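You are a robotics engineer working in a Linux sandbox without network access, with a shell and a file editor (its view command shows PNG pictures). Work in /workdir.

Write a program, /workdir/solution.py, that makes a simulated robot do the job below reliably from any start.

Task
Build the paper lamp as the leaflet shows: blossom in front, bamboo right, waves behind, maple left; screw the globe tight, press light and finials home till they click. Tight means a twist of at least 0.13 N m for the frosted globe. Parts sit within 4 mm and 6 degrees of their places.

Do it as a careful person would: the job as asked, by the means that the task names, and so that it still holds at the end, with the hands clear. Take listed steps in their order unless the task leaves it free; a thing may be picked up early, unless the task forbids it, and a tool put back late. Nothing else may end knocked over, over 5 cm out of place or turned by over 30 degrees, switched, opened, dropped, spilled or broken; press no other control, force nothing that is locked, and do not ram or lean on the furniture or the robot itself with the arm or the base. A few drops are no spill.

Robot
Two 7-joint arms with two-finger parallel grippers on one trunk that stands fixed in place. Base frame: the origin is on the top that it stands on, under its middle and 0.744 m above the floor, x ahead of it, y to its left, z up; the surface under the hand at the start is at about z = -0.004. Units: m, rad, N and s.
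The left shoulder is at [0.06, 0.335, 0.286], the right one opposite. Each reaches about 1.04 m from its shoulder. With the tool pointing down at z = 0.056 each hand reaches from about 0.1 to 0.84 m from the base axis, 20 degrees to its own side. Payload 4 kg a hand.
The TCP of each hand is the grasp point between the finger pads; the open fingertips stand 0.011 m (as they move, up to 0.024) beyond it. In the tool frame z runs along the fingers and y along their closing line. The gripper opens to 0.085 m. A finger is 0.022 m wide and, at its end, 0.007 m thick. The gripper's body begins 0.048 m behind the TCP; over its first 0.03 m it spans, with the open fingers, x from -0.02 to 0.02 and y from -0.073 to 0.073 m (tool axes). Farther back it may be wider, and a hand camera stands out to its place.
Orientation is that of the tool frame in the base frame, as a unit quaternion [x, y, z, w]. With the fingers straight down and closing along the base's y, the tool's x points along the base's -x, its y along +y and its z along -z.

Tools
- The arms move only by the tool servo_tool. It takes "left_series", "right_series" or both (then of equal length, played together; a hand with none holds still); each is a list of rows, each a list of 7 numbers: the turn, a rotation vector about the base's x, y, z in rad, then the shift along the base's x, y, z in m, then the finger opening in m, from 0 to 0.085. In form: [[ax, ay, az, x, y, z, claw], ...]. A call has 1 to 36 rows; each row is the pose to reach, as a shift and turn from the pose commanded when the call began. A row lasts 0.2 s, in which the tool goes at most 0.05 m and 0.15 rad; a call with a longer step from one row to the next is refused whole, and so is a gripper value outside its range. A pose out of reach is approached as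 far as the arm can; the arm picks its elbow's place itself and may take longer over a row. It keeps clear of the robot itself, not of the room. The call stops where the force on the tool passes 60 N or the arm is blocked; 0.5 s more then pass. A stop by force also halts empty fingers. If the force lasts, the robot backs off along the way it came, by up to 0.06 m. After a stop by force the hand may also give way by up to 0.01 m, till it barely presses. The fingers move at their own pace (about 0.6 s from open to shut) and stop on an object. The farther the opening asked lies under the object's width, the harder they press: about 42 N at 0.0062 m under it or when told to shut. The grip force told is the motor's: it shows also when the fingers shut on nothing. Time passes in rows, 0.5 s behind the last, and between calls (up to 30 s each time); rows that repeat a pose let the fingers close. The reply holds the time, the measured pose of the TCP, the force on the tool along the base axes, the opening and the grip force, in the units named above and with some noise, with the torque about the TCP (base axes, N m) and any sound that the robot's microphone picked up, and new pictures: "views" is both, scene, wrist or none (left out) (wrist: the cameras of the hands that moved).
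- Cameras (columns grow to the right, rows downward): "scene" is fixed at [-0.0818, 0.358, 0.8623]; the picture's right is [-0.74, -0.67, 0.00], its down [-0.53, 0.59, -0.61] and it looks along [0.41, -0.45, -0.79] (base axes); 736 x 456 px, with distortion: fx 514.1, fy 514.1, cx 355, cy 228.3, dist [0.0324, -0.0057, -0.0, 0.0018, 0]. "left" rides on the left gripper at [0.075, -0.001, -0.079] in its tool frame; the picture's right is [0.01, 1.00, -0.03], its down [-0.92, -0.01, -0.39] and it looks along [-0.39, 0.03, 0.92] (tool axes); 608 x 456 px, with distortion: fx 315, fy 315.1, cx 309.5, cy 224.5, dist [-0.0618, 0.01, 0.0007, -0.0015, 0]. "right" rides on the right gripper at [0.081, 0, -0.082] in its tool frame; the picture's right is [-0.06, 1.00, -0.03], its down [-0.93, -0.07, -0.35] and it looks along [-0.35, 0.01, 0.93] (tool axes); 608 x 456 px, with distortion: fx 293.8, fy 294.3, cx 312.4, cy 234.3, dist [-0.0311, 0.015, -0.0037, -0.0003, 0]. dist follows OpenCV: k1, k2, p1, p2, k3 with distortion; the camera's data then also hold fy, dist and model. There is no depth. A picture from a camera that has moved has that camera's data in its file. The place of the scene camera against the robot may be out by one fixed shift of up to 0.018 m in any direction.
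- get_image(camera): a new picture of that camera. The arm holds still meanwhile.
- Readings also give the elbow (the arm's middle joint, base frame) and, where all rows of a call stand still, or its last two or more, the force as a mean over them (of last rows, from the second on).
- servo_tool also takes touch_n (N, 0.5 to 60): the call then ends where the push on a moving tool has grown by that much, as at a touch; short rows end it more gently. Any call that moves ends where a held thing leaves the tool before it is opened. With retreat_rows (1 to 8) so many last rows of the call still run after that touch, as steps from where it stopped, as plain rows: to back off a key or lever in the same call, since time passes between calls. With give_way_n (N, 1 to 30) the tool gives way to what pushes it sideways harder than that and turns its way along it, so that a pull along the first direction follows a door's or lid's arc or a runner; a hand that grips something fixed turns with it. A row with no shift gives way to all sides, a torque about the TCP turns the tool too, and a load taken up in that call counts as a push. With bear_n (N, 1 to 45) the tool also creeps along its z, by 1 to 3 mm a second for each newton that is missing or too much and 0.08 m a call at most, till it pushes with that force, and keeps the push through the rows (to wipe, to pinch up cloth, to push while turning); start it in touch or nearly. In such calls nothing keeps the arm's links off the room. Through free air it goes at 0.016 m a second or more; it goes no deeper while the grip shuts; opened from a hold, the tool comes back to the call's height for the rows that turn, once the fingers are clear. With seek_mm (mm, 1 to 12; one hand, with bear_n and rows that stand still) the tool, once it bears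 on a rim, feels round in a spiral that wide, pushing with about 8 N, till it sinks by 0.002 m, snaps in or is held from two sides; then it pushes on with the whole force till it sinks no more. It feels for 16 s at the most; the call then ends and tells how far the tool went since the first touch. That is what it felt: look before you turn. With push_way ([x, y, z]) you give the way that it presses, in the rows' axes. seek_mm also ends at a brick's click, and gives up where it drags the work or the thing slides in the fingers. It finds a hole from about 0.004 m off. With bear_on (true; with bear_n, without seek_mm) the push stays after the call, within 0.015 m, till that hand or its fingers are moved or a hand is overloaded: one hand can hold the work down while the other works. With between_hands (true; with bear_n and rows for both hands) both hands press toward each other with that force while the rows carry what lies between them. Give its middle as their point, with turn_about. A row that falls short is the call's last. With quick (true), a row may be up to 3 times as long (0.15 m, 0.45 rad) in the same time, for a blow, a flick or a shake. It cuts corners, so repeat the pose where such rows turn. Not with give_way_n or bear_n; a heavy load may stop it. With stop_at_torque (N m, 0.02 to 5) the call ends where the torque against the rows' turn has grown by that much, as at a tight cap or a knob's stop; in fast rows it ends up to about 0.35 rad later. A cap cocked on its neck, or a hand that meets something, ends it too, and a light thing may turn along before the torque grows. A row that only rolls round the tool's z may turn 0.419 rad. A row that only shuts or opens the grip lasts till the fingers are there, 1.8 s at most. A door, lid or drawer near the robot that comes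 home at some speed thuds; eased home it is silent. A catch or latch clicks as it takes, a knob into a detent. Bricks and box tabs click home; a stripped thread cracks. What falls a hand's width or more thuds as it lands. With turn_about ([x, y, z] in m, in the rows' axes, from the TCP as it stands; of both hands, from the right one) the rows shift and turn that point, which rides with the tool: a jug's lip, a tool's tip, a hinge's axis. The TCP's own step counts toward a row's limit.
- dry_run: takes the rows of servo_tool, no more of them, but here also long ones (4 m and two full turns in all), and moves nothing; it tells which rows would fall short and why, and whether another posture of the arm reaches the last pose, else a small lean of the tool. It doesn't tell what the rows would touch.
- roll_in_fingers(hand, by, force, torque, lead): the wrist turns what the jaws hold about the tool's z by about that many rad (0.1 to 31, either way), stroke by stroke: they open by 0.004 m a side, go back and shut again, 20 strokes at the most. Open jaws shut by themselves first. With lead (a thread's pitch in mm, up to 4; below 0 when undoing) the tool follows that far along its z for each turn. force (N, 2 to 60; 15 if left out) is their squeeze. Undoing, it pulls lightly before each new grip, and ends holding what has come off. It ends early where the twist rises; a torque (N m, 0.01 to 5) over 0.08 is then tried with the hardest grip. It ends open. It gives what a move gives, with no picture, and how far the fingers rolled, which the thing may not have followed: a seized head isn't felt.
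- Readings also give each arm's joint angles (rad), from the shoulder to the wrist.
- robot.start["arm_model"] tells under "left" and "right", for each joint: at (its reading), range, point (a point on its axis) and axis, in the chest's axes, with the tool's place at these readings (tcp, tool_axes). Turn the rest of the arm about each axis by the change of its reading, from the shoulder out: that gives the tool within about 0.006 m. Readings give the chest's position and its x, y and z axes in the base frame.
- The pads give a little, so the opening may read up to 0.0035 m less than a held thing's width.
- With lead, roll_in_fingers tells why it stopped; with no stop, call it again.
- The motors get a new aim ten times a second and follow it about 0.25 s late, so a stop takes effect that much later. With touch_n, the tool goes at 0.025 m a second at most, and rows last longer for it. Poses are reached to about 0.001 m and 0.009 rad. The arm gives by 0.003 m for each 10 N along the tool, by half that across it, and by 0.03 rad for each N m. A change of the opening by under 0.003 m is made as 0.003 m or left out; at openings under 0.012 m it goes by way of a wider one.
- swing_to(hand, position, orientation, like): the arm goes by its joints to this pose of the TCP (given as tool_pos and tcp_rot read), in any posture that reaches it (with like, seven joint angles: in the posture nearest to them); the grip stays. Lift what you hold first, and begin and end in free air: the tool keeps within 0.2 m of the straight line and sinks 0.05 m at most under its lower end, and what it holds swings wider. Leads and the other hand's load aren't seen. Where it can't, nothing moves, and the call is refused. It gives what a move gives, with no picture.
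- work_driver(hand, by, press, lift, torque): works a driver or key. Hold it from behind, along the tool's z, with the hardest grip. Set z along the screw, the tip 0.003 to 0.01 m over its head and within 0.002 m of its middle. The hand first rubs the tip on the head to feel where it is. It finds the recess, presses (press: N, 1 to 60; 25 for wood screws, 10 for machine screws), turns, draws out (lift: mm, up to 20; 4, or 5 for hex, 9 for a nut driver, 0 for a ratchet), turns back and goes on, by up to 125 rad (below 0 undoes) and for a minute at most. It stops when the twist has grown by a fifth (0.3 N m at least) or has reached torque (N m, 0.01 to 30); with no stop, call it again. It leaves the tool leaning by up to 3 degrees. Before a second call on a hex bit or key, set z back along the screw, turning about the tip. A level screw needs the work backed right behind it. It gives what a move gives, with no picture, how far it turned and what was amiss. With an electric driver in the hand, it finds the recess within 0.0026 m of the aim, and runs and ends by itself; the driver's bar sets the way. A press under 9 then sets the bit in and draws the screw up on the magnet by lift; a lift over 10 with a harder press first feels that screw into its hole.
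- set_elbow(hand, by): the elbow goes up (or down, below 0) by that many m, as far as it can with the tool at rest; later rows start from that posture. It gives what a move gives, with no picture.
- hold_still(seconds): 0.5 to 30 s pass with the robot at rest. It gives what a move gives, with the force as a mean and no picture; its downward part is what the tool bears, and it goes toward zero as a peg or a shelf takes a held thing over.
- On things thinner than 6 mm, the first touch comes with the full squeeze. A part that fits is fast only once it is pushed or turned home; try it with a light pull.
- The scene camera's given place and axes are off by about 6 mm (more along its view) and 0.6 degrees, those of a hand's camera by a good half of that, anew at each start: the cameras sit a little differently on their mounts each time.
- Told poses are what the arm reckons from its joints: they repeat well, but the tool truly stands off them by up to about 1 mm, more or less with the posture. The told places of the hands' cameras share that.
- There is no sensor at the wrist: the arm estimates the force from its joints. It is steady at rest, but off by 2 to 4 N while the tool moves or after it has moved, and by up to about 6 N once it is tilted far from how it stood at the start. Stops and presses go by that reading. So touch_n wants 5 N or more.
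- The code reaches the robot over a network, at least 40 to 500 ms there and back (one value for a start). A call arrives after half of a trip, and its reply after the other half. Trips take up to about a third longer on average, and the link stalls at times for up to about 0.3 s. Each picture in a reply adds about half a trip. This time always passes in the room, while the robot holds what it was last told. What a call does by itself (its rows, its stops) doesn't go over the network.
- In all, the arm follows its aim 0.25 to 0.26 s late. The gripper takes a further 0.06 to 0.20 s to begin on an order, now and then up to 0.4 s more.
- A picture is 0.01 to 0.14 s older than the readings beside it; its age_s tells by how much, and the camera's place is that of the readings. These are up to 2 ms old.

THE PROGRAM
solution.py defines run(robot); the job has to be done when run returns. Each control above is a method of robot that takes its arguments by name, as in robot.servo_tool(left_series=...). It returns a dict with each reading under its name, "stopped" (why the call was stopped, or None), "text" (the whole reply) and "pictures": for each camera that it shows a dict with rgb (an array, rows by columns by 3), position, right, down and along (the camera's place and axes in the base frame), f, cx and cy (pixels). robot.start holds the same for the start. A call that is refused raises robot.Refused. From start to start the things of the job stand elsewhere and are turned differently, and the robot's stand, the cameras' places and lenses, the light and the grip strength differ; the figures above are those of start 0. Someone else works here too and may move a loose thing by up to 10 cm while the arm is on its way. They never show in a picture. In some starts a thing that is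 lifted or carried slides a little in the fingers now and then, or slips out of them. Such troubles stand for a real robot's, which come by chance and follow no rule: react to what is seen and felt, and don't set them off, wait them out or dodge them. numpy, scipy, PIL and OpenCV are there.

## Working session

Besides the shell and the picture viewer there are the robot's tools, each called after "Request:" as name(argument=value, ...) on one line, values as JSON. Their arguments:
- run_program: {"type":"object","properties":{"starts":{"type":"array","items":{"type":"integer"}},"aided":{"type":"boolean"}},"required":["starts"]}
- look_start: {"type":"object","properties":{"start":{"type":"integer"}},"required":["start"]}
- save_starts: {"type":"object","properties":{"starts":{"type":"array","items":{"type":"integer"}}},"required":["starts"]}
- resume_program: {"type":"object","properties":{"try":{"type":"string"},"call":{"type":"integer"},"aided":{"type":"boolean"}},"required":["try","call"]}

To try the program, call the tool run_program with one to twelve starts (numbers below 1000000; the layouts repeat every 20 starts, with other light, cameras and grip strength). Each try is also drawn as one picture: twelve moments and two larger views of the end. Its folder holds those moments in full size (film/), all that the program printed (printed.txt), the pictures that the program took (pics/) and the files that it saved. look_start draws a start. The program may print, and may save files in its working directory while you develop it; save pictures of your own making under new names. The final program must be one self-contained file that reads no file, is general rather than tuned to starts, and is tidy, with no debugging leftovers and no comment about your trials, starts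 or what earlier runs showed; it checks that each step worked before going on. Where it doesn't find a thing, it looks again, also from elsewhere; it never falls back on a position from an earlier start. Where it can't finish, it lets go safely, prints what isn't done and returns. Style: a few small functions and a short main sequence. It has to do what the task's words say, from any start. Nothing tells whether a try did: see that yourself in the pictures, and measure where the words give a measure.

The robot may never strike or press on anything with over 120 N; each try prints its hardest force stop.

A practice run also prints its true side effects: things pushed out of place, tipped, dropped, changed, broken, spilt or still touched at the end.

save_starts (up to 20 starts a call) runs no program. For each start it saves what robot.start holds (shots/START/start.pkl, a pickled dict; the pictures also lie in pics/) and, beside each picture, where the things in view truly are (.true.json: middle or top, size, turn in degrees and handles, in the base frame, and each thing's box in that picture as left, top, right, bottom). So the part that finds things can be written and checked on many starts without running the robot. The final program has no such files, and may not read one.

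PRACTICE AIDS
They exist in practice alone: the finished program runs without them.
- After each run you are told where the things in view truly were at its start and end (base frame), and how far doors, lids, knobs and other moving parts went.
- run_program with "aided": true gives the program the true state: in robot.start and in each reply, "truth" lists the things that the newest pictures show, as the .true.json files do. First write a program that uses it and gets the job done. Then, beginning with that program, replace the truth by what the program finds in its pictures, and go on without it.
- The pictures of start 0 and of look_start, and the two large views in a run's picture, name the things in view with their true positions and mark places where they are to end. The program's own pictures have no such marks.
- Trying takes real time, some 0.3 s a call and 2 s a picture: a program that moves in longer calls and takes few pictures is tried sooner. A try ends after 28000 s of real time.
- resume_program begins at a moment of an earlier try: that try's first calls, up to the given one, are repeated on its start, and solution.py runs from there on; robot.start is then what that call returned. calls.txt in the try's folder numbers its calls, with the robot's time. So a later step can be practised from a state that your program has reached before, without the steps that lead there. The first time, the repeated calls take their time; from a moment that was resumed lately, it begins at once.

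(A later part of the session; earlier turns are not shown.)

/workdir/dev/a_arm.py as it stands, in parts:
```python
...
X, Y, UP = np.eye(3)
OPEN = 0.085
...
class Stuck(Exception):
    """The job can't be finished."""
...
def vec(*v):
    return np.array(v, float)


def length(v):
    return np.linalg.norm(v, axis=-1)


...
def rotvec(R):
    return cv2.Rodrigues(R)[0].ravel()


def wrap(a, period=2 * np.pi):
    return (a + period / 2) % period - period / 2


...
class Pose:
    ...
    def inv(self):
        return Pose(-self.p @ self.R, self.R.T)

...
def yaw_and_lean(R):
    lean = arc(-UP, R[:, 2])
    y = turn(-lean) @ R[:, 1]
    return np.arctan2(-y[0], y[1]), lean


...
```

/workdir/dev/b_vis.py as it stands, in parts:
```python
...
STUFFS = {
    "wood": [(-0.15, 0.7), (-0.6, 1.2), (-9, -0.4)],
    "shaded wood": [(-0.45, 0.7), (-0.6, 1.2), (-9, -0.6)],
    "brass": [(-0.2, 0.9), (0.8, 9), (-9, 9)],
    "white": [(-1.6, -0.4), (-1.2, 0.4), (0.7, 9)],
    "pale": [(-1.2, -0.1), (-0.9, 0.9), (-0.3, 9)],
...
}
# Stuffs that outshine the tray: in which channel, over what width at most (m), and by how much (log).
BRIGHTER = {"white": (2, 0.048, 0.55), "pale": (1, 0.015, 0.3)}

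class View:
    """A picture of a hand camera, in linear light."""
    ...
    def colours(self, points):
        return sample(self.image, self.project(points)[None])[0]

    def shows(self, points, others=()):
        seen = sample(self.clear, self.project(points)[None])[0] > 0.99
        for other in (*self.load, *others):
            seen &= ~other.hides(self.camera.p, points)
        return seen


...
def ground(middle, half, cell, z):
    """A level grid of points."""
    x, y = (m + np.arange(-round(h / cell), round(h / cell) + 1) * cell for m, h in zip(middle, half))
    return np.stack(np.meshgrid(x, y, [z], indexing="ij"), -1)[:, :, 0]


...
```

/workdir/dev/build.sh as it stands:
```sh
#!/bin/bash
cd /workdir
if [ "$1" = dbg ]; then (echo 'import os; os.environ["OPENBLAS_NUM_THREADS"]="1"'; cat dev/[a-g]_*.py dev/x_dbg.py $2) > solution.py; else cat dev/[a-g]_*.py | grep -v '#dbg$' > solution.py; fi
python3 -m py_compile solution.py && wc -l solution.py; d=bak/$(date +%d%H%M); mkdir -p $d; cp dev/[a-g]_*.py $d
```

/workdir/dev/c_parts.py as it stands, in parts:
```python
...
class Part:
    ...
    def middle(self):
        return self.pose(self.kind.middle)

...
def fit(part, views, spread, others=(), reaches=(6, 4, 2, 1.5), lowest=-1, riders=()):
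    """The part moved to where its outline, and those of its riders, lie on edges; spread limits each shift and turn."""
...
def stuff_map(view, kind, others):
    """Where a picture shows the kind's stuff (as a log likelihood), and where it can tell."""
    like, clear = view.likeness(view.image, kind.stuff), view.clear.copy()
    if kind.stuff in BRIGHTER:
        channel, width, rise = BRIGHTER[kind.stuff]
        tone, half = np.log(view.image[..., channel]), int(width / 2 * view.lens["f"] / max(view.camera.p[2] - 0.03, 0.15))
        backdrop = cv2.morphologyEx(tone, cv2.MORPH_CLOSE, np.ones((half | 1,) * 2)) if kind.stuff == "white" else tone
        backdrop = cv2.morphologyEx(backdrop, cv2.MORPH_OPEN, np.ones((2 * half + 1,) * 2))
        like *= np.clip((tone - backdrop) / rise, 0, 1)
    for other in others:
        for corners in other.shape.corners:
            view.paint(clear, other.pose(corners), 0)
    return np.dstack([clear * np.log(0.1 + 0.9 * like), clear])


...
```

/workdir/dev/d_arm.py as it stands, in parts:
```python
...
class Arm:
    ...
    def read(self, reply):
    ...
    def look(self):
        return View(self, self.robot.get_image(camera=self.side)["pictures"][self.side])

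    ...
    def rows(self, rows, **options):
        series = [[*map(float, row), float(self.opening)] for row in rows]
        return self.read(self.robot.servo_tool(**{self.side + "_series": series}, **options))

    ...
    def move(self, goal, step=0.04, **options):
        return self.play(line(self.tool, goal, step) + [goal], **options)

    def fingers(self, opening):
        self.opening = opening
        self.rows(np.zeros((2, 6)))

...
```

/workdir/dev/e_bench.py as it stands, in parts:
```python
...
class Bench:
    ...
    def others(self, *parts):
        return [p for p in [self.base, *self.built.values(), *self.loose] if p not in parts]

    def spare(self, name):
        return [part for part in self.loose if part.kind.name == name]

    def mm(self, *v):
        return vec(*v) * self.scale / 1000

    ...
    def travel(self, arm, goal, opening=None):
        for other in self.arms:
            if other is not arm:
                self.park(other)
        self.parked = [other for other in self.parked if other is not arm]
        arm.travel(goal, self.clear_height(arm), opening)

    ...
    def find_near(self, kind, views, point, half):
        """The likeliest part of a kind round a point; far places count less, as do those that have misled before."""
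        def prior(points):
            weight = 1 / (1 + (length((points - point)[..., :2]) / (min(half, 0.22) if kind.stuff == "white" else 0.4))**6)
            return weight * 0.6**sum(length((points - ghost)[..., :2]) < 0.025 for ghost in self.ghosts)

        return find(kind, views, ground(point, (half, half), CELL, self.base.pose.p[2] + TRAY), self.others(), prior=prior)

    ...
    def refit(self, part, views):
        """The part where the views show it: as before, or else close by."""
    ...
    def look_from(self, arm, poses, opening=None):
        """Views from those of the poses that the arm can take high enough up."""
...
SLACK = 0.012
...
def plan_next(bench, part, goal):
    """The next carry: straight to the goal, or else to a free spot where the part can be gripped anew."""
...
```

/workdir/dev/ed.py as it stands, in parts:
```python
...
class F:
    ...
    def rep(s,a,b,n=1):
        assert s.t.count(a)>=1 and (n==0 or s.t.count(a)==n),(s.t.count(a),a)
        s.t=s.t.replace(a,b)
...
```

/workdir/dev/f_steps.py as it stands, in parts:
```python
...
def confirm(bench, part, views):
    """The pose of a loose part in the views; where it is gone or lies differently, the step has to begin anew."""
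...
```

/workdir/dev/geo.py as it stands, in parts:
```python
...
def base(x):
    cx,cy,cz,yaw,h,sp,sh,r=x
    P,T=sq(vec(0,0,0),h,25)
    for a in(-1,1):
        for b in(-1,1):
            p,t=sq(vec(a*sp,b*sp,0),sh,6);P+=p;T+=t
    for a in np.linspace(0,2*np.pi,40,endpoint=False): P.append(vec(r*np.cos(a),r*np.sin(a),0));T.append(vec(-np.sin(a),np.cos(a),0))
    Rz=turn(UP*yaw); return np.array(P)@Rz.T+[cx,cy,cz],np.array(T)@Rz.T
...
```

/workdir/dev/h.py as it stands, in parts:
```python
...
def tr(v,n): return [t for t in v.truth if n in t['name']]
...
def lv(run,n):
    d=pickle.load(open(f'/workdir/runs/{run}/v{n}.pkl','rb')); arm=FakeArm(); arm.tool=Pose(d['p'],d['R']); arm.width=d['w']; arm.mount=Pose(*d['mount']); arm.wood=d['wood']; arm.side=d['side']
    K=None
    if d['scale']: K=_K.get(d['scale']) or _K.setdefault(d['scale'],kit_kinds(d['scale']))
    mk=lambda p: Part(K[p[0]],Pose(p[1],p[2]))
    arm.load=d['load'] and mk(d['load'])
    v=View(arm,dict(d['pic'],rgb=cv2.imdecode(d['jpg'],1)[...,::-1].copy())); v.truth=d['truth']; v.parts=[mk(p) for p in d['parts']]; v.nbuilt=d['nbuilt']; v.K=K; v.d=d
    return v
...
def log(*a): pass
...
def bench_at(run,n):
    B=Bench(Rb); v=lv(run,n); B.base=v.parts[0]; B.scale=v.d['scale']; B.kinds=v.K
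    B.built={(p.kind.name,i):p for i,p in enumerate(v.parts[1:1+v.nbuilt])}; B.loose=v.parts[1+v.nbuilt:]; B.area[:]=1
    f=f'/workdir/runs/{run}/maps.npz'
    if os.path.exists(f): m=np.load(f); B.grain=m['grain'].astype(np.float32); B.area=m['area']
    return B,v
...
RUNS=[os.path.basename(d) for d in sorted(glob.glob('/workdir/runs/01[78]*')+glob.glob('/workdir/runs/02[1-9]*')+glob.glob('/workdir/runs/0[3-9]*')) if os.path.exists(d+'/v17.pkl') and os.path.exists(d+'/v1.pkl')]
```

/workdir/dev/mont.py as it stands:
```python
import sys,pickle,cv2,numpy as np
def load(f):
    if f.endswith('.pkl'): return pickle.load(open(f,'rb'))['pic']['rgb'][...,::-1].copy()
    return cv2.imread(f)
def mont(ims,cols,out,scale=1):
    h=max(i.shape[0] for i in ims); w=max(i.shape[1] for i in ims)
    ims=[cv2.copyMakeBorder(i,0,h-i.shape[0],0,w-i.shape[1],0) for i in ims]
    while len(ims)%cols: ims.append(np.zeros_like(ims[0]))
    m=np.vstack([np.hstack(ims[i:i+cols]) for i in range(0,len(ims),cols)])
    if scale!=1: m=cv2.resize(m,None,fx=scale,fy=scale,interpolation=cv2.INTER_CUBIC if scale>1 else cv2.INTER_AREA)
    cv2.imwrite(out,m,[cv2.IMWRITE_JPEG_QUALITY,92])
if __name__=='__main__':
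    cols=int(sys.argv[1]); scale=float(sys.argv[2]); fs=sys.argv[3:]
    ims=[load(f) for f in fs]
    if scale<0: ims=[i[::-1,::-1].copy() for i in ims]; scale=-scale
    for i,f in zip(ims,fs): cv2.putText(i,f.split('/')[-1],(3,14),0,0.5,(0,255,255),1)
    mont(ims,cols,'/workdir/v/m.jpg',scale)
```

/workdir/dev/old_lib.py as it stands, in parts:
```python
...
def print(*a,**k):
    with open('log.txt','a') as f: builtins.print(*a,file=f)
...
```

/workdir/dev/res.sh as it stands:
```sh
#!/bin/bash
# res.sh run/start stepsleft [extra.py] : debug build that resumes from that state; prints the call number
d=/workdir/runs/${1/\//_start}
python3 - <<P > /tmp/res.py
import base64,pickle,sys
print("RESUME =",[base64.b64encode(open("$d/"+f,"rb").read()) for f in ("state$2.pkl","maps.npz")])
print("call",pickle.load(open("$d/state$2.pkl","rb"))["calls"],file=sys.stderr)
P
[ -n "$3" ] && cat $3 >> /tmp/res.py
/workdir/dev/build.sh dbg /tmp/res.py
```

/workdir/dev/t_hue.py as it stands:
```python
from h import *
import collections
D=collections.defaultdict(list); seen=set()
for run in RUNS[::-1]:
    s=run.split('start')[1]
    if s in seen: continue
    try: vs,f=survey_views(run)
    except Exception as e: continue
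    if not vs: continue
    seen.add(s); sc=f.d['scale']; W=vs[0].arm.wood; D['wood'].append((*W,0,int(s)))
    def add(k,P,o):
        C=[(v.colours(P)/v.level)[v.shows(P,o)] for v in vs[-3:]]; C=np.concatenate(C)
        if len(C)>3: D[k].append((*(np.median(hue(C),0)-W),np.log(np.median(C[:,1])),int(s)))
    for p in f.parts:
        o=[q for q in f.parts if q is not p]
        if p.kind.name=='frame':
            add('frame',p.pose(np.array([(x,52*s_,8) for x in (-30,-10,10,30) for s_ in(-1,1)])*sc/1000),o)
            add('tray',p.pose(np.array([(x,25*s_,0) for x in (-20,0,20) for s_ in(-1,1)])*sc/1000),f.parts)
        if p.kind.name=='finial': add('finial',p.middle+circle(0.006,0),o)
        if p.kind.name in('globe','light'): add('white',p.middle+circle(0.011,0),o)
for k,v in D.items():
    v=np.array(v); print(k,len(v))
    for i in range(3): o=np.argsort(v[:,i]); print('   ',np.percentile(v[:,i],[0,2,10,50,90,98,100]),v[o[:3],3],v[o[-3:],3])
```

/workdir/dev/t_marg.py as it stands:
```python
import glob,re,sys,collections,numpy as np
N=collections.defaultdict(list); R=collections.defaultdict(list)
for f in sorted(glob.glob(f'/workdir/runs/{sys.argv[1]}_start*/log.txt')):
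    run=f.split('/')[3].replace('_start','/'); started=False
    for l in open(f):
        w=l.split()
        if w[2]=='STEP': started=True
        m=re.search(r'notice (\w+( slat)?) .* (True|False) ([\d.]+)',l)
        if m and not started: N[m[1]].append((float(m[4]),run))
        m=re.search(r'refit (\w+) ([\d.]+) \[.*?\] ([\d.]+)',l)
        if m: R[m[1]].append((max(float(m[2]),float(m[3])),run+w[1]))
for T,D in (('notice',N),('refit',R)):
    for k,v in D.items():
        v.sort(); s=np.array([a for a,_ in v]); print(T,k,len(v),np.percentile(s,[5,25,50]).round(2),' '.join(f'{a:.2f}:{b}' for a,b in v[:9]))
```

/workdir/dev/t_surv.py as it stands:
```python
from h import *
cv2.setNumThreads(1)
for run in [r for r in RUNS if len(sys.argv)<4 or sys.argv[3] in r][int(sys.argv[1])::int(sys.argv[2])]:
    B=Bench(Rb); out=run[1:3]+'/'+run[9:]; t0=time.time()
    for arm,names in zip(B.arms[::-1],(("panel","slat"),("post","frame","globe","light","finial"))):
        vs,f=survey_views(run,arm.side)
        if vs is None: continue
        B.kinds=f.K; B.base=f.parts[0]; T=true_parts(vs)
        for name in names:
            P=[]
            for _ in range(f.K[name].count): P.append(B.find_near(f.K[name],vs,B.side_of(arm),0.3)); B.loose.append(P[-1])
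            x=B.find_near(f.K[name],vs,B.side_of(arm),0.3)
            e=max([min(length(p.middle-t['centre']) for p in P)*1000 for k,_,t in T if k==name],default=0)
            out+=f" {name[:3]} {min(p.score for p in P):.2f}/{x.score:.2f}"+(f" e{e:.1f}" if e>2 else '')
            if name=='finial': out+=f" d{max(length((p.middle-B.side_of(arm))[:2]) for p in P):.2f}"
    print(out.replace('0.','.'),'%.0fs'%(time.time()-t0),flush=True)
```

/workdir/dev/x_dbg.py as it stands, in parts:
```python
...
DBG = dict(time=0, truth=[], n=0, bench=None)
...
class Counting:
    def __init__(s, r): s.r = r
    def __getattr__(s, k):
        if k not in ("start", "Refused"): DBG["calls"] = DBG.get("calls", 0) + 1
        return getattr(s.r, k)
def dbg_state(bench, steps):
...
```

```bash
cd /workdir/dev && cat ed.py && python3 - <<'E'
from ed import F
with F('b_vis.py') as f:
    f.rep('''    "wood": [(-0.15, 0.7), (-0.6, 1.2), (-9, -0.4)],''','''    "wood": [(-0.5, 0.7), (-0.6, 1.2), (-9, 0.5)],''')
    f.rep('''"brass": [(-0.2, 0.9)''','''"brass": [(-0.45, 0.9)''')
    f.rep('''# Stuffs that outshine the tray: in which channel, over what width at most (m), and by how much (log).
BRIGHTER = {"white": (2, 0.048, 0.55), "pale": (1, 0.015, 0.3)}''','''# Stuffs that stand out from the tray: in which channel, over what width at most (m), and how much brighter (log).
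CONTRASTS = {"white": (2, 0.048, 0.55), "pale": (1, 0.015, 0.3), "wood": (1, 0.06, -0.6)}''')
with F('c_parts.py') as f:
    f.rep('''    if kind.stuff in BRIGHTER:
        channel, width, rise = BRIGHTER[kind.stuff]
        tone, half = np.log(view.image[..., channel]), int(''','''    if kind.stuff in CONTRASTS:
        channel, width, rise = CONTRASTS[kind.stuff]
        tone = np.log(view.image[..., channel]) / rise
        half = int(''')
    f.rep('np.clip((tone - backdrop) / rise, 0, 1)','np.clip(tone - backdrop, 0, 1)')
E
cat > t_frame.py <<'E'
from h import *
import re
cv2.setNumThreads(1)
NEW=STUFFS['wood']; NC=dict(CONTRASTS); seen=set(); rows=[]
def mode(new):
    STUFFS['wood']=NEW if new else [(-0.15,0.7),(-0.6,1.2),(-9,-0.4)]
    CONTRASTS.clear(); CONTRASTS.update({k:v for k,v in NC.items() if new or k!='wood'})
for run in [r for r in RUNS if r>'021'][::-1][int(sys.argv[1])::2]:
    L=open(f'/workdir/runs/{run}/log.txt').read()
    ns=[int(n) for n in re.findall(r'#(\d+) refit frame',L)]
    if not ns: continue
    vs=[lv(run,n) for n in range(ns[0]-1,ns[-1]+1)][:3]; B,_=bench_at(run,ns[0]); fr=B.spare('frame')[0]
    t=tr(vs[0],'frame')[0]; r=[]
    nb=[int(n) for n in re.findall(r'#(\d+) BUILT frame',L)]
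    for new in (0,1):
        mode(new); p=B.refit(fr,vs); o=B.others(fr)
        newest=fit(p,vs[-1:],(.002,.002,.001,0,0,.05),o).score
        B.loose.remove(fr); q=B.find_near(fr.kind,vs[:2],fr.middle,0.16); B.loose.append(fr); x=B.find_near(fr.kind,vs[:2],fr.middle,0.3)
        ins=np.nan
        if nb:
            w=[lv(run,nb[0]-1),lv(run,nb[0])]; P=w[1].parts; g=[a for a in P if a.kind.name=='frame'][0]
            ins=fit(g,w,(.001,.001,.001,.002,.002,.002),[a for a in P if a is not g],(3,2)).score
        r+=[p.score,newest,q.score*(length(q.middle-p.middle)<.01),x.score,ins,length((p.middle-t['centre'])[:2])*1000]
        if new: r+=[length(p.middle-p0.middle)*1000,np.degrees(length(rotvec(p.pose.R@p0.pose.R.T)))]
        p0=p
    rows.append(r)
    if min(r[6:9])<.25 or r[-2]>.6 or r[9]>.17: print(run,np.array(r))
print(np.nanpercentile(rows,[0,10,50,90,100],axis=0))
E
(python3 t_frame.py 0 > /tmp/a.txt 2>&1 & python3 t_frame.py 1 > /tmp/b.txt 2>&1; wait); cat /tmp/a.txt /tmp/b.txt
```

```text
import re
class F:
    def __init__(s,f): s.f='/workdir/dev/'+f; s.t=open(s.f).read()
    def __enter__(s): return s
    def __exit__(s,e,*a):
        if not e: open(s.f,'w').write(s.t.rstrip('\n')+'\n')
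    def rep(s,a,b,n=1):
        assert s.t.count(a)>=1 and (n==0 or s.t.count(a)==n),(s.t.count(a),a)
        s.t=s.t.replace(a,b)
    def fn(s,name,new):
        m=re.search(r'^( *)def '+name+r'\(.*\n(?:\1 +.*\n|\n)*',s.t+'\n',re.M); assert m,name
        tail=re.search(r'\n*\Z',m.group(0)).group(0)
        s.t=s.t[:m.start()]+(new.strip('\n')+tail if new else '')+s.t[m.end():]
031_start708 [0.21 0.26 0.   0.04 0.18 0.5  0.46 0.45 0.48 0.12 0.34 0.61 0.95 0.07]
[[0.21 0.25 0.   0.01 0.18 0.19 0.39 0.43 0.37 0.04 0.29 0.18 0.03 0.  ]
 [0.29 0.31 0.19 0.01 0.21 0.25 0.42 0.43 0.42 0.05 0.3  0.3  0.04 0.01]
 [0.36 0.39 0.35 0.04 0.29 0.57 0.46 0.48 0.45 0.09 0.37 0.58 0.08 0.02]
 [0.44 0.45 0.44 0.09 0.37 1.03 0.5  0.52 0.51 0.13 0.41 1.04 0.24 0.07]
 [0.49 0.58 0.49 0.14 0.39 1.59 0.54 0.56 0.53 0.17 0.43 1.61 0.95 0.17]]
025_start422 [0.29 0.07 0.39 0.08 0.24 0.46 0.33 0.14 0.43 0.12 0.36 0.34 0.31 0.16]
025_start306 [0.25 0.06 0.33 0.02 0.2  1.65 0.32 0.09 0.4  0.08 0.29 1.73 0.13 0.01]
023_start307 [0.27 0.09 0.36 0.02 0.26 0.35 0.36 0.14 0.47 0.09 0.36 0.41 0.19 0.03]
[[0.15 0.06 0.01 0.01 0.2  0.06 0.32 0.09 0.28 0.04 0.29 0.1  0.01 0.  ]
 [0.27 0.21 0.2  0.02 0.25 0.18 0.34 0.37 0.35 0.06 0.31 0.24 0.03 0.01]
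 [0.39 0.41 0.39 0.05 0.34 0.57 0.43 0.45 0.44 0.09 0.36 0.66 0.1  0.02]
 [0.44 0.46 0.44 0.1  0.38 1.2  0.48 0.52 0.48 0.12 0.4  1.22 0.26 0.07]
 [0.48 0.56 0.5  0.12 0.43 1.65 0.55 0.56 0.55 0.15 0.45 1.73 0.41 0.16]]
```

```bash
cd /workdir/dev; (nohup python3 t_surv.py 0 1 > /tmp/surv.txt 2>&1 &) ; P=../runs/030_start700/pics; python3 mont.py 4 0.52 $P/144_right.png $P/148_right.png $P/153_right.png $P/160_right.png $P/169_left.png $P/173_left.png $P/183_left.png $P/197_left.png $P/201_left.png $P/211_left.png $P/225_left.png $P/229_left.png; grep -v get_image ../runs/030_start700/calls.txt | awk '$2>330 && $2<640 {printf "%s:%s%s ", $1,$2,($4=="servo_tool"?"":$4)}'
```

```text
113:330.5 114:332.3 115:333.5 116:335.1 117:336.5 119:338.1 121:347.4 123:349.1 125:351.7 127:353.0 128:355.6 129:357.4 130:359.0 131:360.8 132:368.6 134:373.0 135:374.4 136:376.0 137:377.8 138:380.3 139:384.1 140:387.9 142:389.7 144:392.5 146:395.1 147:397.7 148:399.1 149:400.3 150:401.6 151:403.2 152:405.1 153:410.9 155:413.1 157:414.5 158:416.9 159:418.9 160:420.1 161:421.7 162:422.9 164:424.6 166:427.3 168:429.1 170:431.6 172:433.8 173:436.4 174:438.0 175:439.2 176:440.6 177:442.2 178:444.0 179:446.0 181:448.2 183:449.6 184:452.0 185:453.9 186:455.1 187:456.7 188:457.9 190:459.5 192:463.7 194:465.5 196:468.1 198:470.4 199:473.0 200:474.4 201:475.6 202:477.0 203:478.6 204:480.4 205:484.1 207:486.2 209:487.7 210:490.1 211:492.1 212:493.3 213:494.9 214:496.1 216:497.8 218:500.5 220:502.2 222:504.4 224:506.3 225:508.9 226:510.3 227:511.5 228:512.9 229:514.5 230:516.3 231:518.5 233:520.7 235:522.1 236:523.8 237:525.0 238:526.2 239:527.4 240:529.0 241:530.2 242:531.8 243:533.0 244:534.6 245:535.8 246:537.3 247:538.5 248:539.9 249:541.1 250:542.5 251:543.7 252:545.2 253:546.4 254:548.0 255:549.2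 256:550.6 257:551.8 258:553.6 259:554.8 260:556.6 261:557.8 262:559.5 263:560.7 264:562.4 265:563.6 266:565.3 267:567.1 268:568.3 270:570.5 272:572.0 273:573.2 274:574.4 275:576.0 276:577.2 277:578.8 278:580.0 279:581.5 280:582.8 281:584.4 282:585.6 283:587.2 284:588.4 285:590.1 286:591.3 287:592.9 288:594.0 289:595.6 290:596.8 291:598.4 292:599.5 293:601.1 294:602.3 295:603.9 296:605.1 297:606.8 298:608.0 299:609.6 300:610.8 301:612.5 302:613.7 303:615.3 304:617.2 305:620.2 307:622.1 308:623.3 309:624.9 310:625.9 311:629.4 313:631.1 315:636.0 317:639.6 
```

View /workdir/v/m.jpg

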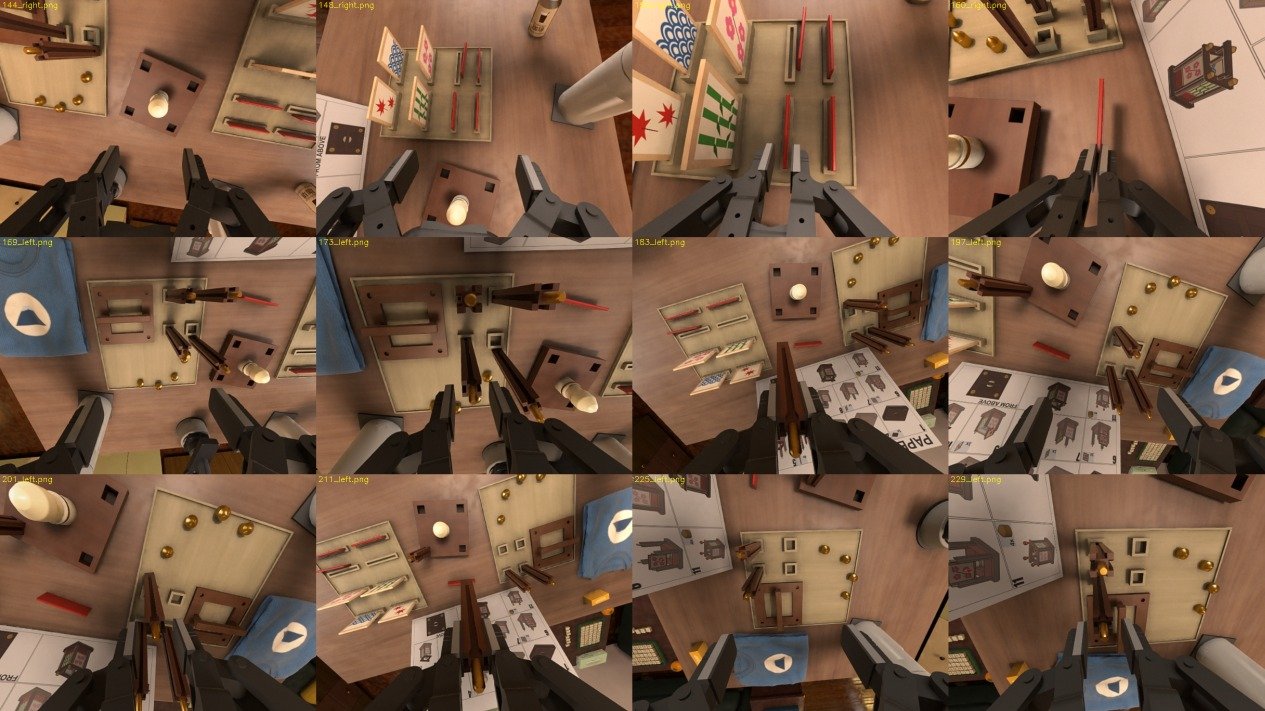

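```bash
cd /workdir/dev && P=../runs/030_start700/pics; python3 mont.py 3 0.7 $P/227_left.png $P/229_left.png $P/238_left.png $P/252_left.png $P/256_left.png $P/268_left.png
```

```text
(no output)
```

View /workdir/v/m.jpg

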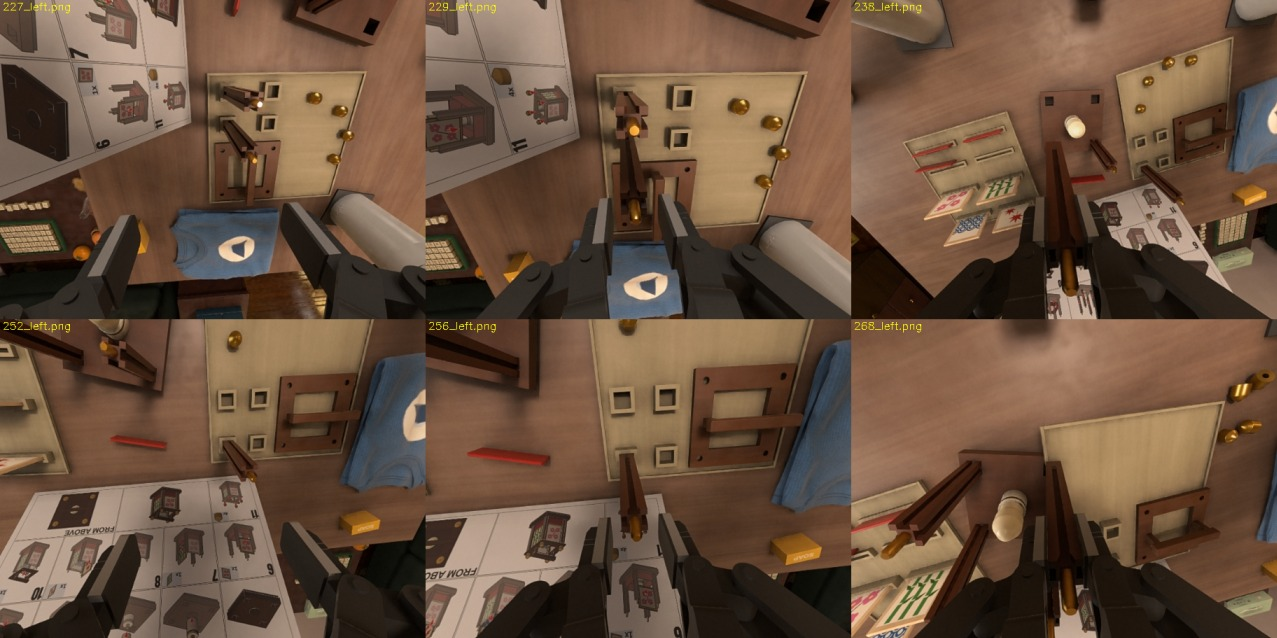

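```bash
cd /workdir/dev && cat > t_tmp.py <<'E'
from h import *
import json
def cam(run,n,side='left'):
    d=json.load(open(f'/workdir/runs/{run}/pics/{n:03d}_{side}.json')); return Pose(d['position'],Rotation.from_matrix(np.array([d['right'],d['down'],d['along']]).T).as_matrix())
v=lv('031_start700',40); p=v.lens; told=v.tool.inv@Pose(p['position'],Rotation.from_matrix(np.array([p['right'],p['down'],p['along']]).T).as_matrix()); print(v.arm.side)
for n in (169,171,173,197,199,201,225,227,229,252,254,256,266,268):
    t=cam('030_start700',n)@told.inv; y,l=yaw_and_lean(t.R); print(n,t.p*1000,round(np.degrees(y),1),round(np.degrees(wrap(y-np.radians(103),np.pi/2)),1),np.degrees(l))
E
python3 t_tmp.py; python3 mont.py 2 0.9 ../runs/030_start700/pics/266_left.png $(ls ../runs/030_start700/film/* | sed -n 9p); ls ../runs/030_start700/film/; cat t_yaw.py
```

```text
left
169 [322.91 214.08 262.25] -166.5 0.5 [ 0.07  0.19 -0.  ]
171 [345.9  118.25 262.46] -166.6 0.4 [ 0.03  0.19 -0.  ]
173 [334.65 167.13 182.15] -166.6 0.4 [-0.06 -0.07  0.  ]
197 [345.95  57.71 262.  ] 29.5 16.5 [-0.32 -0.01  0.  ]
199 [296.47 145.2  261.59] 29.4 16.4 [ 0.2   0.07 -0.  ]
201 [321.23 102.03 181.21] 29.2 16.2 [-0.22 -0.12  0.  ]
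225 [358.71 171.75 263.1 ] 103.7 0.7 [-0.38 -0.07  0.  ]
227 [455.99 195.01 263.34] 104.1 1.1 [ 0.37  0.05 -0.  ]
229 [406.27 183.04 182.66] 104.1 1.1 [-0.14 -0.19  0.  ]
252 [430.65  81.5  262.69] 12.1 -0.9 [ 0.03  0.18 -0.  ]
254 [408.21 179.25 262.34] 11.7 -1.3 [-0.38 -0.03  0.  ]
256 [419.84 130.45 183.33] 11.8 -1.2 [ 0.03 -0.07  0.  ]
266 [267.85  -3.87 363.14] -2.5 -15.5 [-0.15  0.13  0.  ]
268 [234.69  -4.21 187.46] -3.7 -16.7 [ 0.16 -0.17  0.  ]
00_0s.png
01_38s.png
02_74s.png
03_103s.png
04_159s.png
05_203s.png
06_332s.png
07_417s.png
08_516s.png
09_636s.png
10_827s.png
11_988s.png
from h import *
import re
def groove_score(post, views, others, offs=(-5,0,5), lo=0.3):
    ring = turn(np.outer(np.radians(np.arange(0, 360, 2)), UP))
    local = vec(*itertools.product([9], offs, range(35, 140, 10))) * post.shape.scale / 1000
    points, score = post.pose(local @ ring.transpose(0, 2, 1)).reshape(-1, 3), 0
    for view in views:
        tone = np.log(view.colours(points).sum(1)).reshape(180, len(offs), -1)
        seen = view.shows(points, others).reshape(180, len(offs), -1).all(1)
        dip = np.clip(np.minimum(tone[:, 0], tone[:, -1]) - tone[:, 1:-1].mean(1), -2, 2)
        facing = ring[:, :, 0] @ unit(post.pose.inv(view.camera.p) * (1, 1, 0))
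        score = score + ((dip * seen).sum(1) * np.clip((facing - lo)*4, 0, 1)).reshape(4, 45).sum(0)
    return score
if __name__=='__main__':
  cases=[]
  for d in sorted(glob.glob('../runs/01[78]_*')):
    run=os.path.basename(d); L=open(d+'/log.txt').read()
    n0=int(re.findall(r'#(\d+) notice post',L)[0]); B,v=bench_at(run,n0+1); sv=[lv(run,n) for n in range(n0-6,n0+1)]; sv=[x for x in sv if x.arm.side=='left']
    for x in sv: x.arm.mount=sv[-1].arm.mount; x.arm.wood=sv[-1].arm.wood
    def te(p,vs):
        T=[t for x in vs for t in tr(x,'post')]; t=min(T,key=lambda t:length(p.middle-t['centre']))
        return wrap(t['yaw']-np.degrees(np.arctan2(p.pose.R[1,0],p.pose.R[0,0])),90)
    for p in B.loose:
        if p.kind.name=='post': cases.append(('survey',run,p,sv,B.others(p),te(p,sv)))
    m=re.search(r'#(\d+) PLAN post \[(\S+) (\S+).*?#(\d+) refit post',L,re.S)
    if m:
        n=int(m[4]); vs=[lv(run,k) for k in range(int(m[1])+1,n+1)]; B,v=bench_at(run,n)
        for p in B.loose:
            if p.kind.name=='post' and p.upright:
                own=length(p.middle[:2]-(float(m[2]),float(m[3])))<.01
                cases.append(('pair' if own else 'others',run,p,vs,B.others(p),te(p,sv)))
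                if own: cases.append(('close',run,p,[lv(run,n+1)],B.others(p),te(p,sv))); cases.append(('three',run,p,vs+[lv(run,n+1)],B.others(p),te(p,sv)))
  rng=np.random.default_rng(0); R={}; t0=time.time()
  for tag,run,p,vs,o,t in cases:
    if tag=='close': continue
    if tag=='survey': vs=sorted(vs,key=lambda v:length(v.camera.p-p.middle))[:5]
    T=min([t for x in vs for t in tr(x,'post')],key=lambda t:length(p.middle-t['centre']))
    for k in range(2):
        q=settle(Part(p.kind,p.pose@Pose(k*rng.normal(0,.002,3)*(1,1,0),turn(UP*k*rng.uniform(0,1.57)))),vs,o)
        R.setdefault((tag,k),[]).append((wrap(T['yaw']-np.degrees(np.arctan2(q.pose.R[1,0],q.pose.R[0,0])),90),1000*length((q.middle-T['centre'])[:2]),q.score))
  for k,e in R.items():
    e=np.array(e); print(k,len(e),'yaw',np.sort(abs(e[:,0]))[-6:].round(),'rms',e[:,0].std().round(1),'pos',np.sort(e[:,1])[-4:],'score',np.percentile(e[:,2],[0,10,50]))
  print(time.time()-t0)
```

View /workdir/v/m.jpg

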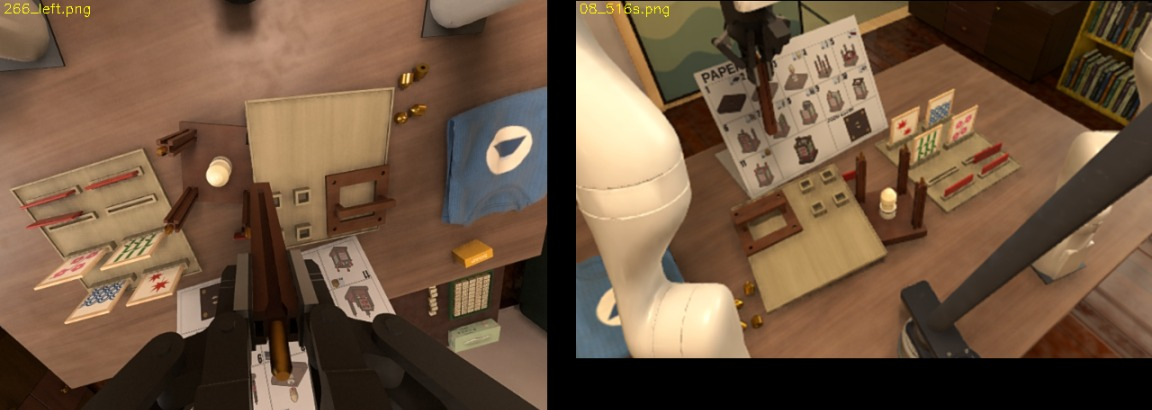

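```bash
cd /workdir/dev && cat >> h.py <<'E'
def plain_view(run,n,like,side='left',width=0.085):
    """View from an unaided run's pics/, with the calibration of a debug view of the same start."""
    import json
    C=lambda d: Pose(d['position'],Rotation.from_matrix(np.array([d['right'],d['down'],d['along']]).T).as_matrix())
    f=f'/workdir/runs/{run}/pics/{n:03d}_{side}'; d=json.load(open(f+'.json')); arm=copy.copy(like.arm); arm.load=None
    arm.tool=C(d)@(like.tool.inv@C(like.lens)).inv; arm.width=width
    return View(arm,dict(d,rgb=cv2.imread(f+'.png')[...,::-1].copy()))
E
./lg 031/700 "PLAN post|STATE 1[3-7]"; cat > t_tmp.py <<'E'
from h import *
B,v=bench_at('031_start700',40)
vs=[plain_view('030_start700',n,v,width=w) for n,w in((252,.085),(254,.085),(256,.03))]
p=min(B.spare('post'),key=lambda p:length(p.middle[:2]-(.419,.131))); B.loose=[q for q in B.loose if q is p or q.kind.name!='post']
for k in (2,3):
    q=B.refit(p,vs[:k]); print(q.middle*1000,q.score,np.degrees(rotvec(q.pose.R)))
E
python3 t_tmp.py
```

```text
353 #30 STATE 17 call 120
396 #34 PLAN post [.335 .167 .088] 1.515 left [.0 .0 -1.0] .000 -> [.331 -.104 .010]
450 #41 STATE 16 call 169
450 #41 PLAN post [.321 .102 .088] 1.608 left [.0 .0 -1.0] .000 -> [.334 -.006 .010]
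489 #48 STATE 15 call 195
489 #48 PLAN post [.407 .183 .089] 1.711 left [.0 .0 -1.0] .000 -> [.231 -.102 .010]
528 #55 STATE 14 call 221
528 #55 PLAN post [.419 .130 .088] 1.834 left [.0 .0 -1.0] .000 -> [.235 -.002 .010]
583 #62 STATE 13 call 253
[419.75 130.16  88.09] 0.5514574354209056 [ -0.08   0.06 105.28]
[419.7  130.31  88.23] 0.6005201688917914 [   0.01   -0.14 -166.78]
```

```bash
cd /workdir/dev; cat > /tmp/x3.py <<'E'
def lifted(a, b, foot):
    pts = ground(foot, (0.03, 0.03), 0.001, foot[2] + 0.018).reshape(-1, 3)
    ok = a.shows(pts) & b.shows(pts); pts = pts[ok]; A = np.log(a.colours(pts).sum(1)); hs = np.arange(-0.004, 0.03, 0.001)
    c = [np.corrcoef(A, np.log(b.colours(pts + UP * h).sum(1)))[0, 1] for h in hs]
    return hs[np.argmax(c)] * 1000, max(c)
def do_step(bench, step):
    part = bench.spare("post")[0]; place = Pose(bench.mm(-50, 50, 10))
    way = plan_next(bench, part, bench.base.pose @ place + UP * 0.004); arm, grip, part.pose = way.arm, way.grip, way.start
    for off in [(1, -1), (1, -1), (2, -2), (2, 0), (0, -2), (-2, 2), (2, 2), (-2, -2), (3, -3)]:
        for zig in (0, 1):
            stands = [part.pose @ grip.tool @ Pose((0, side, -0.12)) for side in (-0.05, 0.05)]
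            views = bench.look_from(arm, stands, OPEN); part.pose = confirm(bench, part, views)
            tool = part.pose @ grip.tool + vec(*off, 0) / 1000
            bench.travel(arm, tool, grip.width + SLACK)
            for o in (0, grip.width + 0.006, 0): arm.fingers(o)
            arm.load = Part(part.kind, grip.tool.inv); arm.rows(np.zeros((2, 6))); a = arm.look(); t0 = arm.tool
            if zig: arm.rows([(0, 0, 0.025 * s, 0.0012 * s, 0.0012 * s, 0.0015 * i) for i, s in enumerate([1, 1, -1, -1] * 2 + [1, 1, 0])])
            else: arm.move(arm.tool + UP * 0.015, 0.008)
            arm.rows(np.zeros((2, 6))); b = arm.look()
            log("TEST", off, zig, part.middle * 1000, *lifted(a, b, part.pose.p), [(t["name"], t["centre"], t["tilt"]) for t in DBG["truth"] if "frame" in t["name"] or length(vec(*t["centre"])[:2] - part.middle[:2]) < 0.01])
            arm.move(t0, 0.003, touch_n=8); arm.load = None; arm.fingers(grip.width + SLACK); arm.rise(0.24)
    raise Stuck("test over")
E
./res.sh 031/700 14 /tmp/x3.py
```

```text
1664 solution.pycall 221
```

Request:
resume_program(try="031_start700", call=221, aided=true)

```text
start 700: the simulator could not run this start; take another
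```

```bash
cd /workdir && ls -d runs/03[2-9]* ; ls runs/032* 2>/dev/null | head; df -h . | tail -1; free -m | head -2; cat /tmp/surv.txt | wc -l
```

```text
/dev/vda        252G   12G   70G  14% /
               total        used        free      shared  buff/cache   available
Mem:            3983         640        3064          13         563        3342
12
ls: cannot access 'runs/03[2-9]*': No such file or directory
```

```bash
cd /workdir/dev && ./lg 031/720 "PLAN post|STATE 1[34]"; ./res.sh 031/720 14 /tmp/x3.py
```

```text
366 #34 PLAN post [.334 .167 .088] 1.523 left [.0 .0 -1.0] .000 -> [.330 -.105 .010]
424 #41 PLAN post [.323 .102 .088] 1.625 left [.0 .0 -1.0] .000 -> [.334 -.006 .010]
467 #48 PLAN post [.407 .183 .088] 1.721 left [.0 .0 -1.0] .000 -> [.231 -.101 .010]
532 #55 STATE 14 call 220
532 #55 PLAN post [.419 .130 .088] 1.846 left [.0 .0 -1.0] .000 -> [.235 -.002 .010]
573 #62 STATE 13 call 248
1664 solution.pycall 220
```

Request:
resume_program(try="runs/031_start720", call=220, aided=true)

```text
start 720: the program crashed; ended at 533 s after 0 calls; force stops 0; side effects: none; picture: runs/033_start720/film.png
truly, at the start (base frame, m): lamp base middle [0.282, -0.053, 0.011], turned -92.0 degrees; grooved post middle [0.407, 0.183, 0.087], turned 103.0 degrees; grooved post middle [0.419, 0.13, 0.087], turned 103.0 degrees; grooved post middle [0.334, 0.167, 0.087], turned 104.0 degrees; grooved post middle [0.322, 0.102, 0.087], turned 122.0 degrees; lacquered slat middle [0.317, -0.378, 0.018], turned 101.0 degrees; blossom panel middle [0.438, -0.355, 0.052], turned -79.0 degrees; lacquered slat middle [0.294, -0.257, 0.018], turned 101.0 degrees; bamboo panel middle [0.414, -0.234, 0.052], turned 101.0 degrees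; lacquered slat middle [0.358, -0.386, 0.018], turned 97.0 degrees; wave panel middle [0.521, -0.339, 0.052], turned -79.0 degrees; lacquered slat middle [0.347, -0.247, 0.018], turned -79.0 degrees; maple panel middle [0.497, -0.218, 0.052], turned 101.0 degrees; top frame middle [0.344, 0.27, 0.025], turned 103.0 degrees; battery light middle [0.261, 0.219, 0.03], turned 91.0 degrees; frosted globe middle [0.248, 0.27, 0.028], turned 166.0 degrees
truly, at the end (base frame, m): lamp base middle [0.282, -0.053, 0.011], turned -92.0 degrees; grooved post middle [0.231, -0.101, 0.091], turned 178.0 degrees; grooved post middle [0.419, 0.13, 0.087], turned 103.0 degrees; grooved post middle [0.33, -0.105, 0.091], turned 178.0 degrees; grooved post middle [0.333, -0.005, 0.091], turned -2.0 degrees; lacquered slat middle [0.317, -0.378, 0.018], turned 101.0 degrees; blossom panel middle [0.438, -0.355, 0.052], turned -79.0 degrees; lacquered slat middle [0.293, -0.257, 0.018], turned 101.0 degrees; bamboo panel middle [0.414, -0.234, 0.052], turned 101.0 degrees; lacquered slat middle [0.358, -0.386, 0.018], turned 97.0 degrees; wave panel middle [0.521, -0.339, 0.052], turned -79.0 degrees; lacquered slat middle [0.442, -0.068, 0.012], turned -112.0 degrees; maple panel middle [0.497, -0.218, 0.052], turned 101.0 degrees; top frame middle [0.344, 0.27, 0.025], turned 103.0 degrees; battery light middle [0.282, -0.053, 0.034], turned -7.0 degrees; frosted globe middle [0.282, -0.053, 0.078], turned 105.0 degrees
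Traceback (most recent call last):
  File "solution.py", line 1641, in run
    def run(robot): _run(Counting(robot))
                    ~~~~^^^^^^^^^^^^^^^^^
  File "solution.py", line 1540, in run
    bench, steps = Bench(robot), list(leaflet())
                   ~~~~~^^^^^^^
  File "solution.py", line 1587, in _binit
    def _binit(self, robot): _init(self, robot); DBG["bench"] = self
                             ~~~~~^^^^^^^^^^^^^
  File "solution.py", line 845, in __init__
    self.arms = [Arm(robot, "left"), Arm(robot, "right")]
                                     ~~~^^^^^^^^^^^^^^^^
  File "solution.py", line 667, in __init__
    picture = robot.start["pictures"][side]
              ~~~~~~~~~~~~~~~~~~~~~~~^^^^^^
KeyError: 'right'
```

Request:
resume_program(try="runs/031_start720", call=219, aided=true)

```text
start 720: the program crashed; ended at 532 s after 0 calls; force stops 0; side effects: none; picture: runs/034_start720/film.png
truly, at the start (base frame, m): lamp base middle [0.282, -0.053, 0.011], turned -92.0 degrees; grooved post middle [0.407, 0.183, 0.087], turned 103.0 degrees; grooved post middle [0.419, 0.13, 0.087], turned 103.0 degrees; grooved post middle [0.334, 0.167, 0.087], turned 104.0 degrees; grooved post middle [0.322, 0.102, 0.087], turned 122.0 degrees; lacquered slat middle [0.317, -0.378, 0.018], turned 101.0 degrees; blossom panel middle [0.438, -0.355, 0.052], turned -79.0 degrees; lacquered slat middle [0.294, -0.257, 0.018], turned 101.0 degrees; bamboo panel middle [0.414, -0.234, 0.052], turned 101.0 degrees; lacquered slat middle [0.358, -0.386, 0.018], turned 97.0 degrees; wave panel middle [0.521, -0.339, 0.052], turned -79.0 degrees; lacquered slat middle [0.347, -0.247, 0.018], turned -79.0 degrees; maple panel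 middle [0.497, -0.218, 0.052], turned 101.0 degrees; top frame middle [0.344, 0.27, 0.025], turned 103.0 degrees; battery light middle [0.261, 0.219, 0.03], turned 91.0 degrees; frosted globe middle [0.248, 0.27, 0.028], turned 166.0 degrees
truly, at the end (base frame, m): lamp base middle [0.282, -0.053, 0.011], turned -92.0 degrees; grooved post middle [0.231, -0.101, 0.091], turned 178.0 degrees; grooved post middle [0.419, 0.13, 0.087], turned 103.0 degrees; grooved post middle [0.33, -0.105, 0.091], turned 178.0 degrees; grooved post middle [0.333, -0.005, 0.091], turned -2.0 degrees; lacquered slat middle [0.317, -0.378, 0.018], turned 101.0 degrees; blossom panel middle [0.438, -0.355, 0.052], turned -79.0 degrees; lacquered slat middle [0.293, -0.257, 0.018], turned 101.0 degrees; bamboo panel middle [0.414, -0.234, 0.052], turned 101.0 degrees; lacquered slat middle [0.358, -0.386, 0.018], turned 97.0 degrees; wave panel middle [0.521, -0.339, 0.052], turned -79.0 degrees; lacquered slat middle [0.442, -0.068, 0.012], turned -112.0 degrees; maple panel middle [0.497, -0.218, 0.052], turned 101.0 degrees; top frame middle [0.344, 0.27, 0.025], turned 103.0 degrees; battery light middle [0.282, -0.053, 0.034], turned -7.0 degrees; frosted globe middle [0.282, -0.053, 0.078], turned 105.0 degrees
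Traceback (most recent call last):
  File "solution.py", line 1641, in run
    def run(robot): _run(Counting(robot))
                    ~~~~^^^^^^^^^^^^^^^^^
  File "solution.py", line 1540, in run
    bench, steps = Bench(robot), list(leaflet())
                   ~~~~~^^^^^^^
  File "solution.py", line 1587, in _binit
    def _binit(self, robot): _init(self, robot); DBG["bench"] = self
                             ~~~~~^^^^^^^^^^^^^
  File "solution.py", line 845, in __init__
    self.arms = [Arm(robot, "left"), Arm(robot, "right")]
                 ~~~^^^^^^^^^^^^^^^
  File "solution.py", line 667, in __init__
    picture = robot.start["pictures"][side]
              ~~~~~~~~~~~~~~~~~~~~~~~^^^^^^
KeyError: 'left'
```

```bash
cd /workdir/dev; r=$(ls -d ../runs/*_start720 | tail -1); echo $r; grep TEST $r/log.txt | cut -c1-220
```

```text
../runs/034_start720grep: ../runs/034_start720/log.txt: No such file or directory
```

```bash
cd /workdir/dev; head -20 /tmp/x2.py; python3 - <<'E'
from ed import F
with F('x_dbg.py') as f:
    f.rep('''    def __init__(s, r): s.r = r
''','''    def __init__(s, r):
        stub = dict(position=[0, 0, 0], right=X, down=Y, along=UP)
        s.r, s.start = r, dict(r.start, pictures={"left": stub, "right": stub, **r.start["pictures"]})
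''')
E
./res.sh 031/720 14 /tmp/x3.py
```

```text
def _run(robot):
    bench = Bench(robot); bench.survey()
    goal = bench.base.pose @ Pose(bench.mm(0, -50, 100))
    for i in range(2):
        arm, _ = fetch(bench, sorted(bench.spare("slat"), key=lambda p: p.middle[1])[:2], goal)
        if i == 0:
            spot = bench.free_spots(bench.heights()[1], 0.045)[0]
            bench.travel(arm, Pose(spot + UP * 0.06, arm.tool.R @ turn(X * 0.3)))
        arm.load = None; arm.fingers(0.02); log("DROP", arm.tool.p); point = arm.tool.p; arm.rise(0.25); dbg_end(bench)
        trouble = Lost("", bench.kinds["slat"], point)
        for _ in range(3):
            try:
                put_back(bench)
                if isinstance(trouble, Lost): bench.search(trouble.kind, trouble.point)
                for flat in bench.spare("flat slat"): stand_up(bench, flat)
                break
            except Mishap as e: log("MISHAP", e); trouble = e
    dbg_end(bench)
1666 solution.pycall 220
```

Request:
resume_program(try="runs/031_start720", call=219, aided=true)

```text
start 720: the program ran to its end; ended at 908 s after 290 calls; force stops 0; side effects: none; picture: runs/035_start720/film.png
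truly, at the start (base frame, m): lamp base middle [0.282, -0.053, 0.011], turned -92.0 degrees; grooved post middle [0.407, 0.183, 0.087], turned 103.0 degrees; grooved post middle [0.419, 0.13, 0.087], turned 103.0 degrees; grooved post middle [0.334, 0.167, 0.087], turned 104.0 degrees; grooved post middle [0.322, 0.102, 0.087], turned 122.0 degrees; lacquered slat middle [0.317, -0.378, 0.018], turned 101.0 degrees; blossom panel middle [0.438, -0.355, 0.052], turned -79.0 degrees; lacquered slat middle [0.294, -0.257, 0.018], turned 101.0 degrees; bamboo panel middle [0.414, -0.234, 0.052], turned 101.0 degrees; lacquered slat middle [0.358, -0.386, 0.018], turned 97.0 degrees; wave panel middle [0.521, -0.339, 0.052], turned -79.0 degrees; lacquered slat middle [0.347, -0.247, 0.018], turned -79.0 degrees; maple panel middle [0.497, -0.218, 0.052], turned 101.0 degrees; top frame middle [0.344, 0.27, 0.025], turned 103.0 degrees; battery light middle [0.261, 0.219, 0.03], turned 91.0 degrees; frosted globe middle [0.248, 0.27, 0.028], turned 166.0 degrees
truly, at the end (base frame, m): lamp base middle [0.282, -0.053, 0.011], turned -92.0 degrees; grooved post middle [0.231, -0.101, 0.091], turned 178.0 degrees; grooved post middle [0.425, 0.134, 0.087], turned 105.0 degrees; grooved post middle [0.33, -0.105, 0.091], turned 178.0 degrees; grooved post middle [0.333, -0.005, 0.091], turned -2.0 degrees; lacquered slat middle [0.317, -0.378, 0.018], turned 101.0 degrees; blossom panel middle [0.438, -0.355, 0.052], turned -79.0 degrees; lacquered slat middle [0.293, -0.257, 0.018], turned 101.0 degrees; bamboo panel middle [0.414, -0.234, 0.052], turned 101.0 degrees; lacquered slat middle [0.358, -0.386, 0.018], turned 97.0 degrees; wave panel middle [0.521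, -0.339, 0.052], turned -79.0 degrees; lacquered slat middle [0.442, -0.068, 0.012], turned -112.0 degrees; maple panel middle [0.497, -0.218, 0.052], turned 101.0 degrees; top frame middle [0.344, 0.272, 0.025], turned 105.0 degrees; battery light middle [0.282, -0.053, 0.034], turned -7.0 degrees; frosted globe middle [0.282, -0.053, 0.078], turned 105.0 degrees
Stopped: test over. Not done: post (3), slat (blossom), slat (bamboo), slat (waves), slat (maple), panel (blossom), panel (bamboo), panel (waves), panel (maple), frame (0), finial (0), finial (1), finial (2), finial (3)
```

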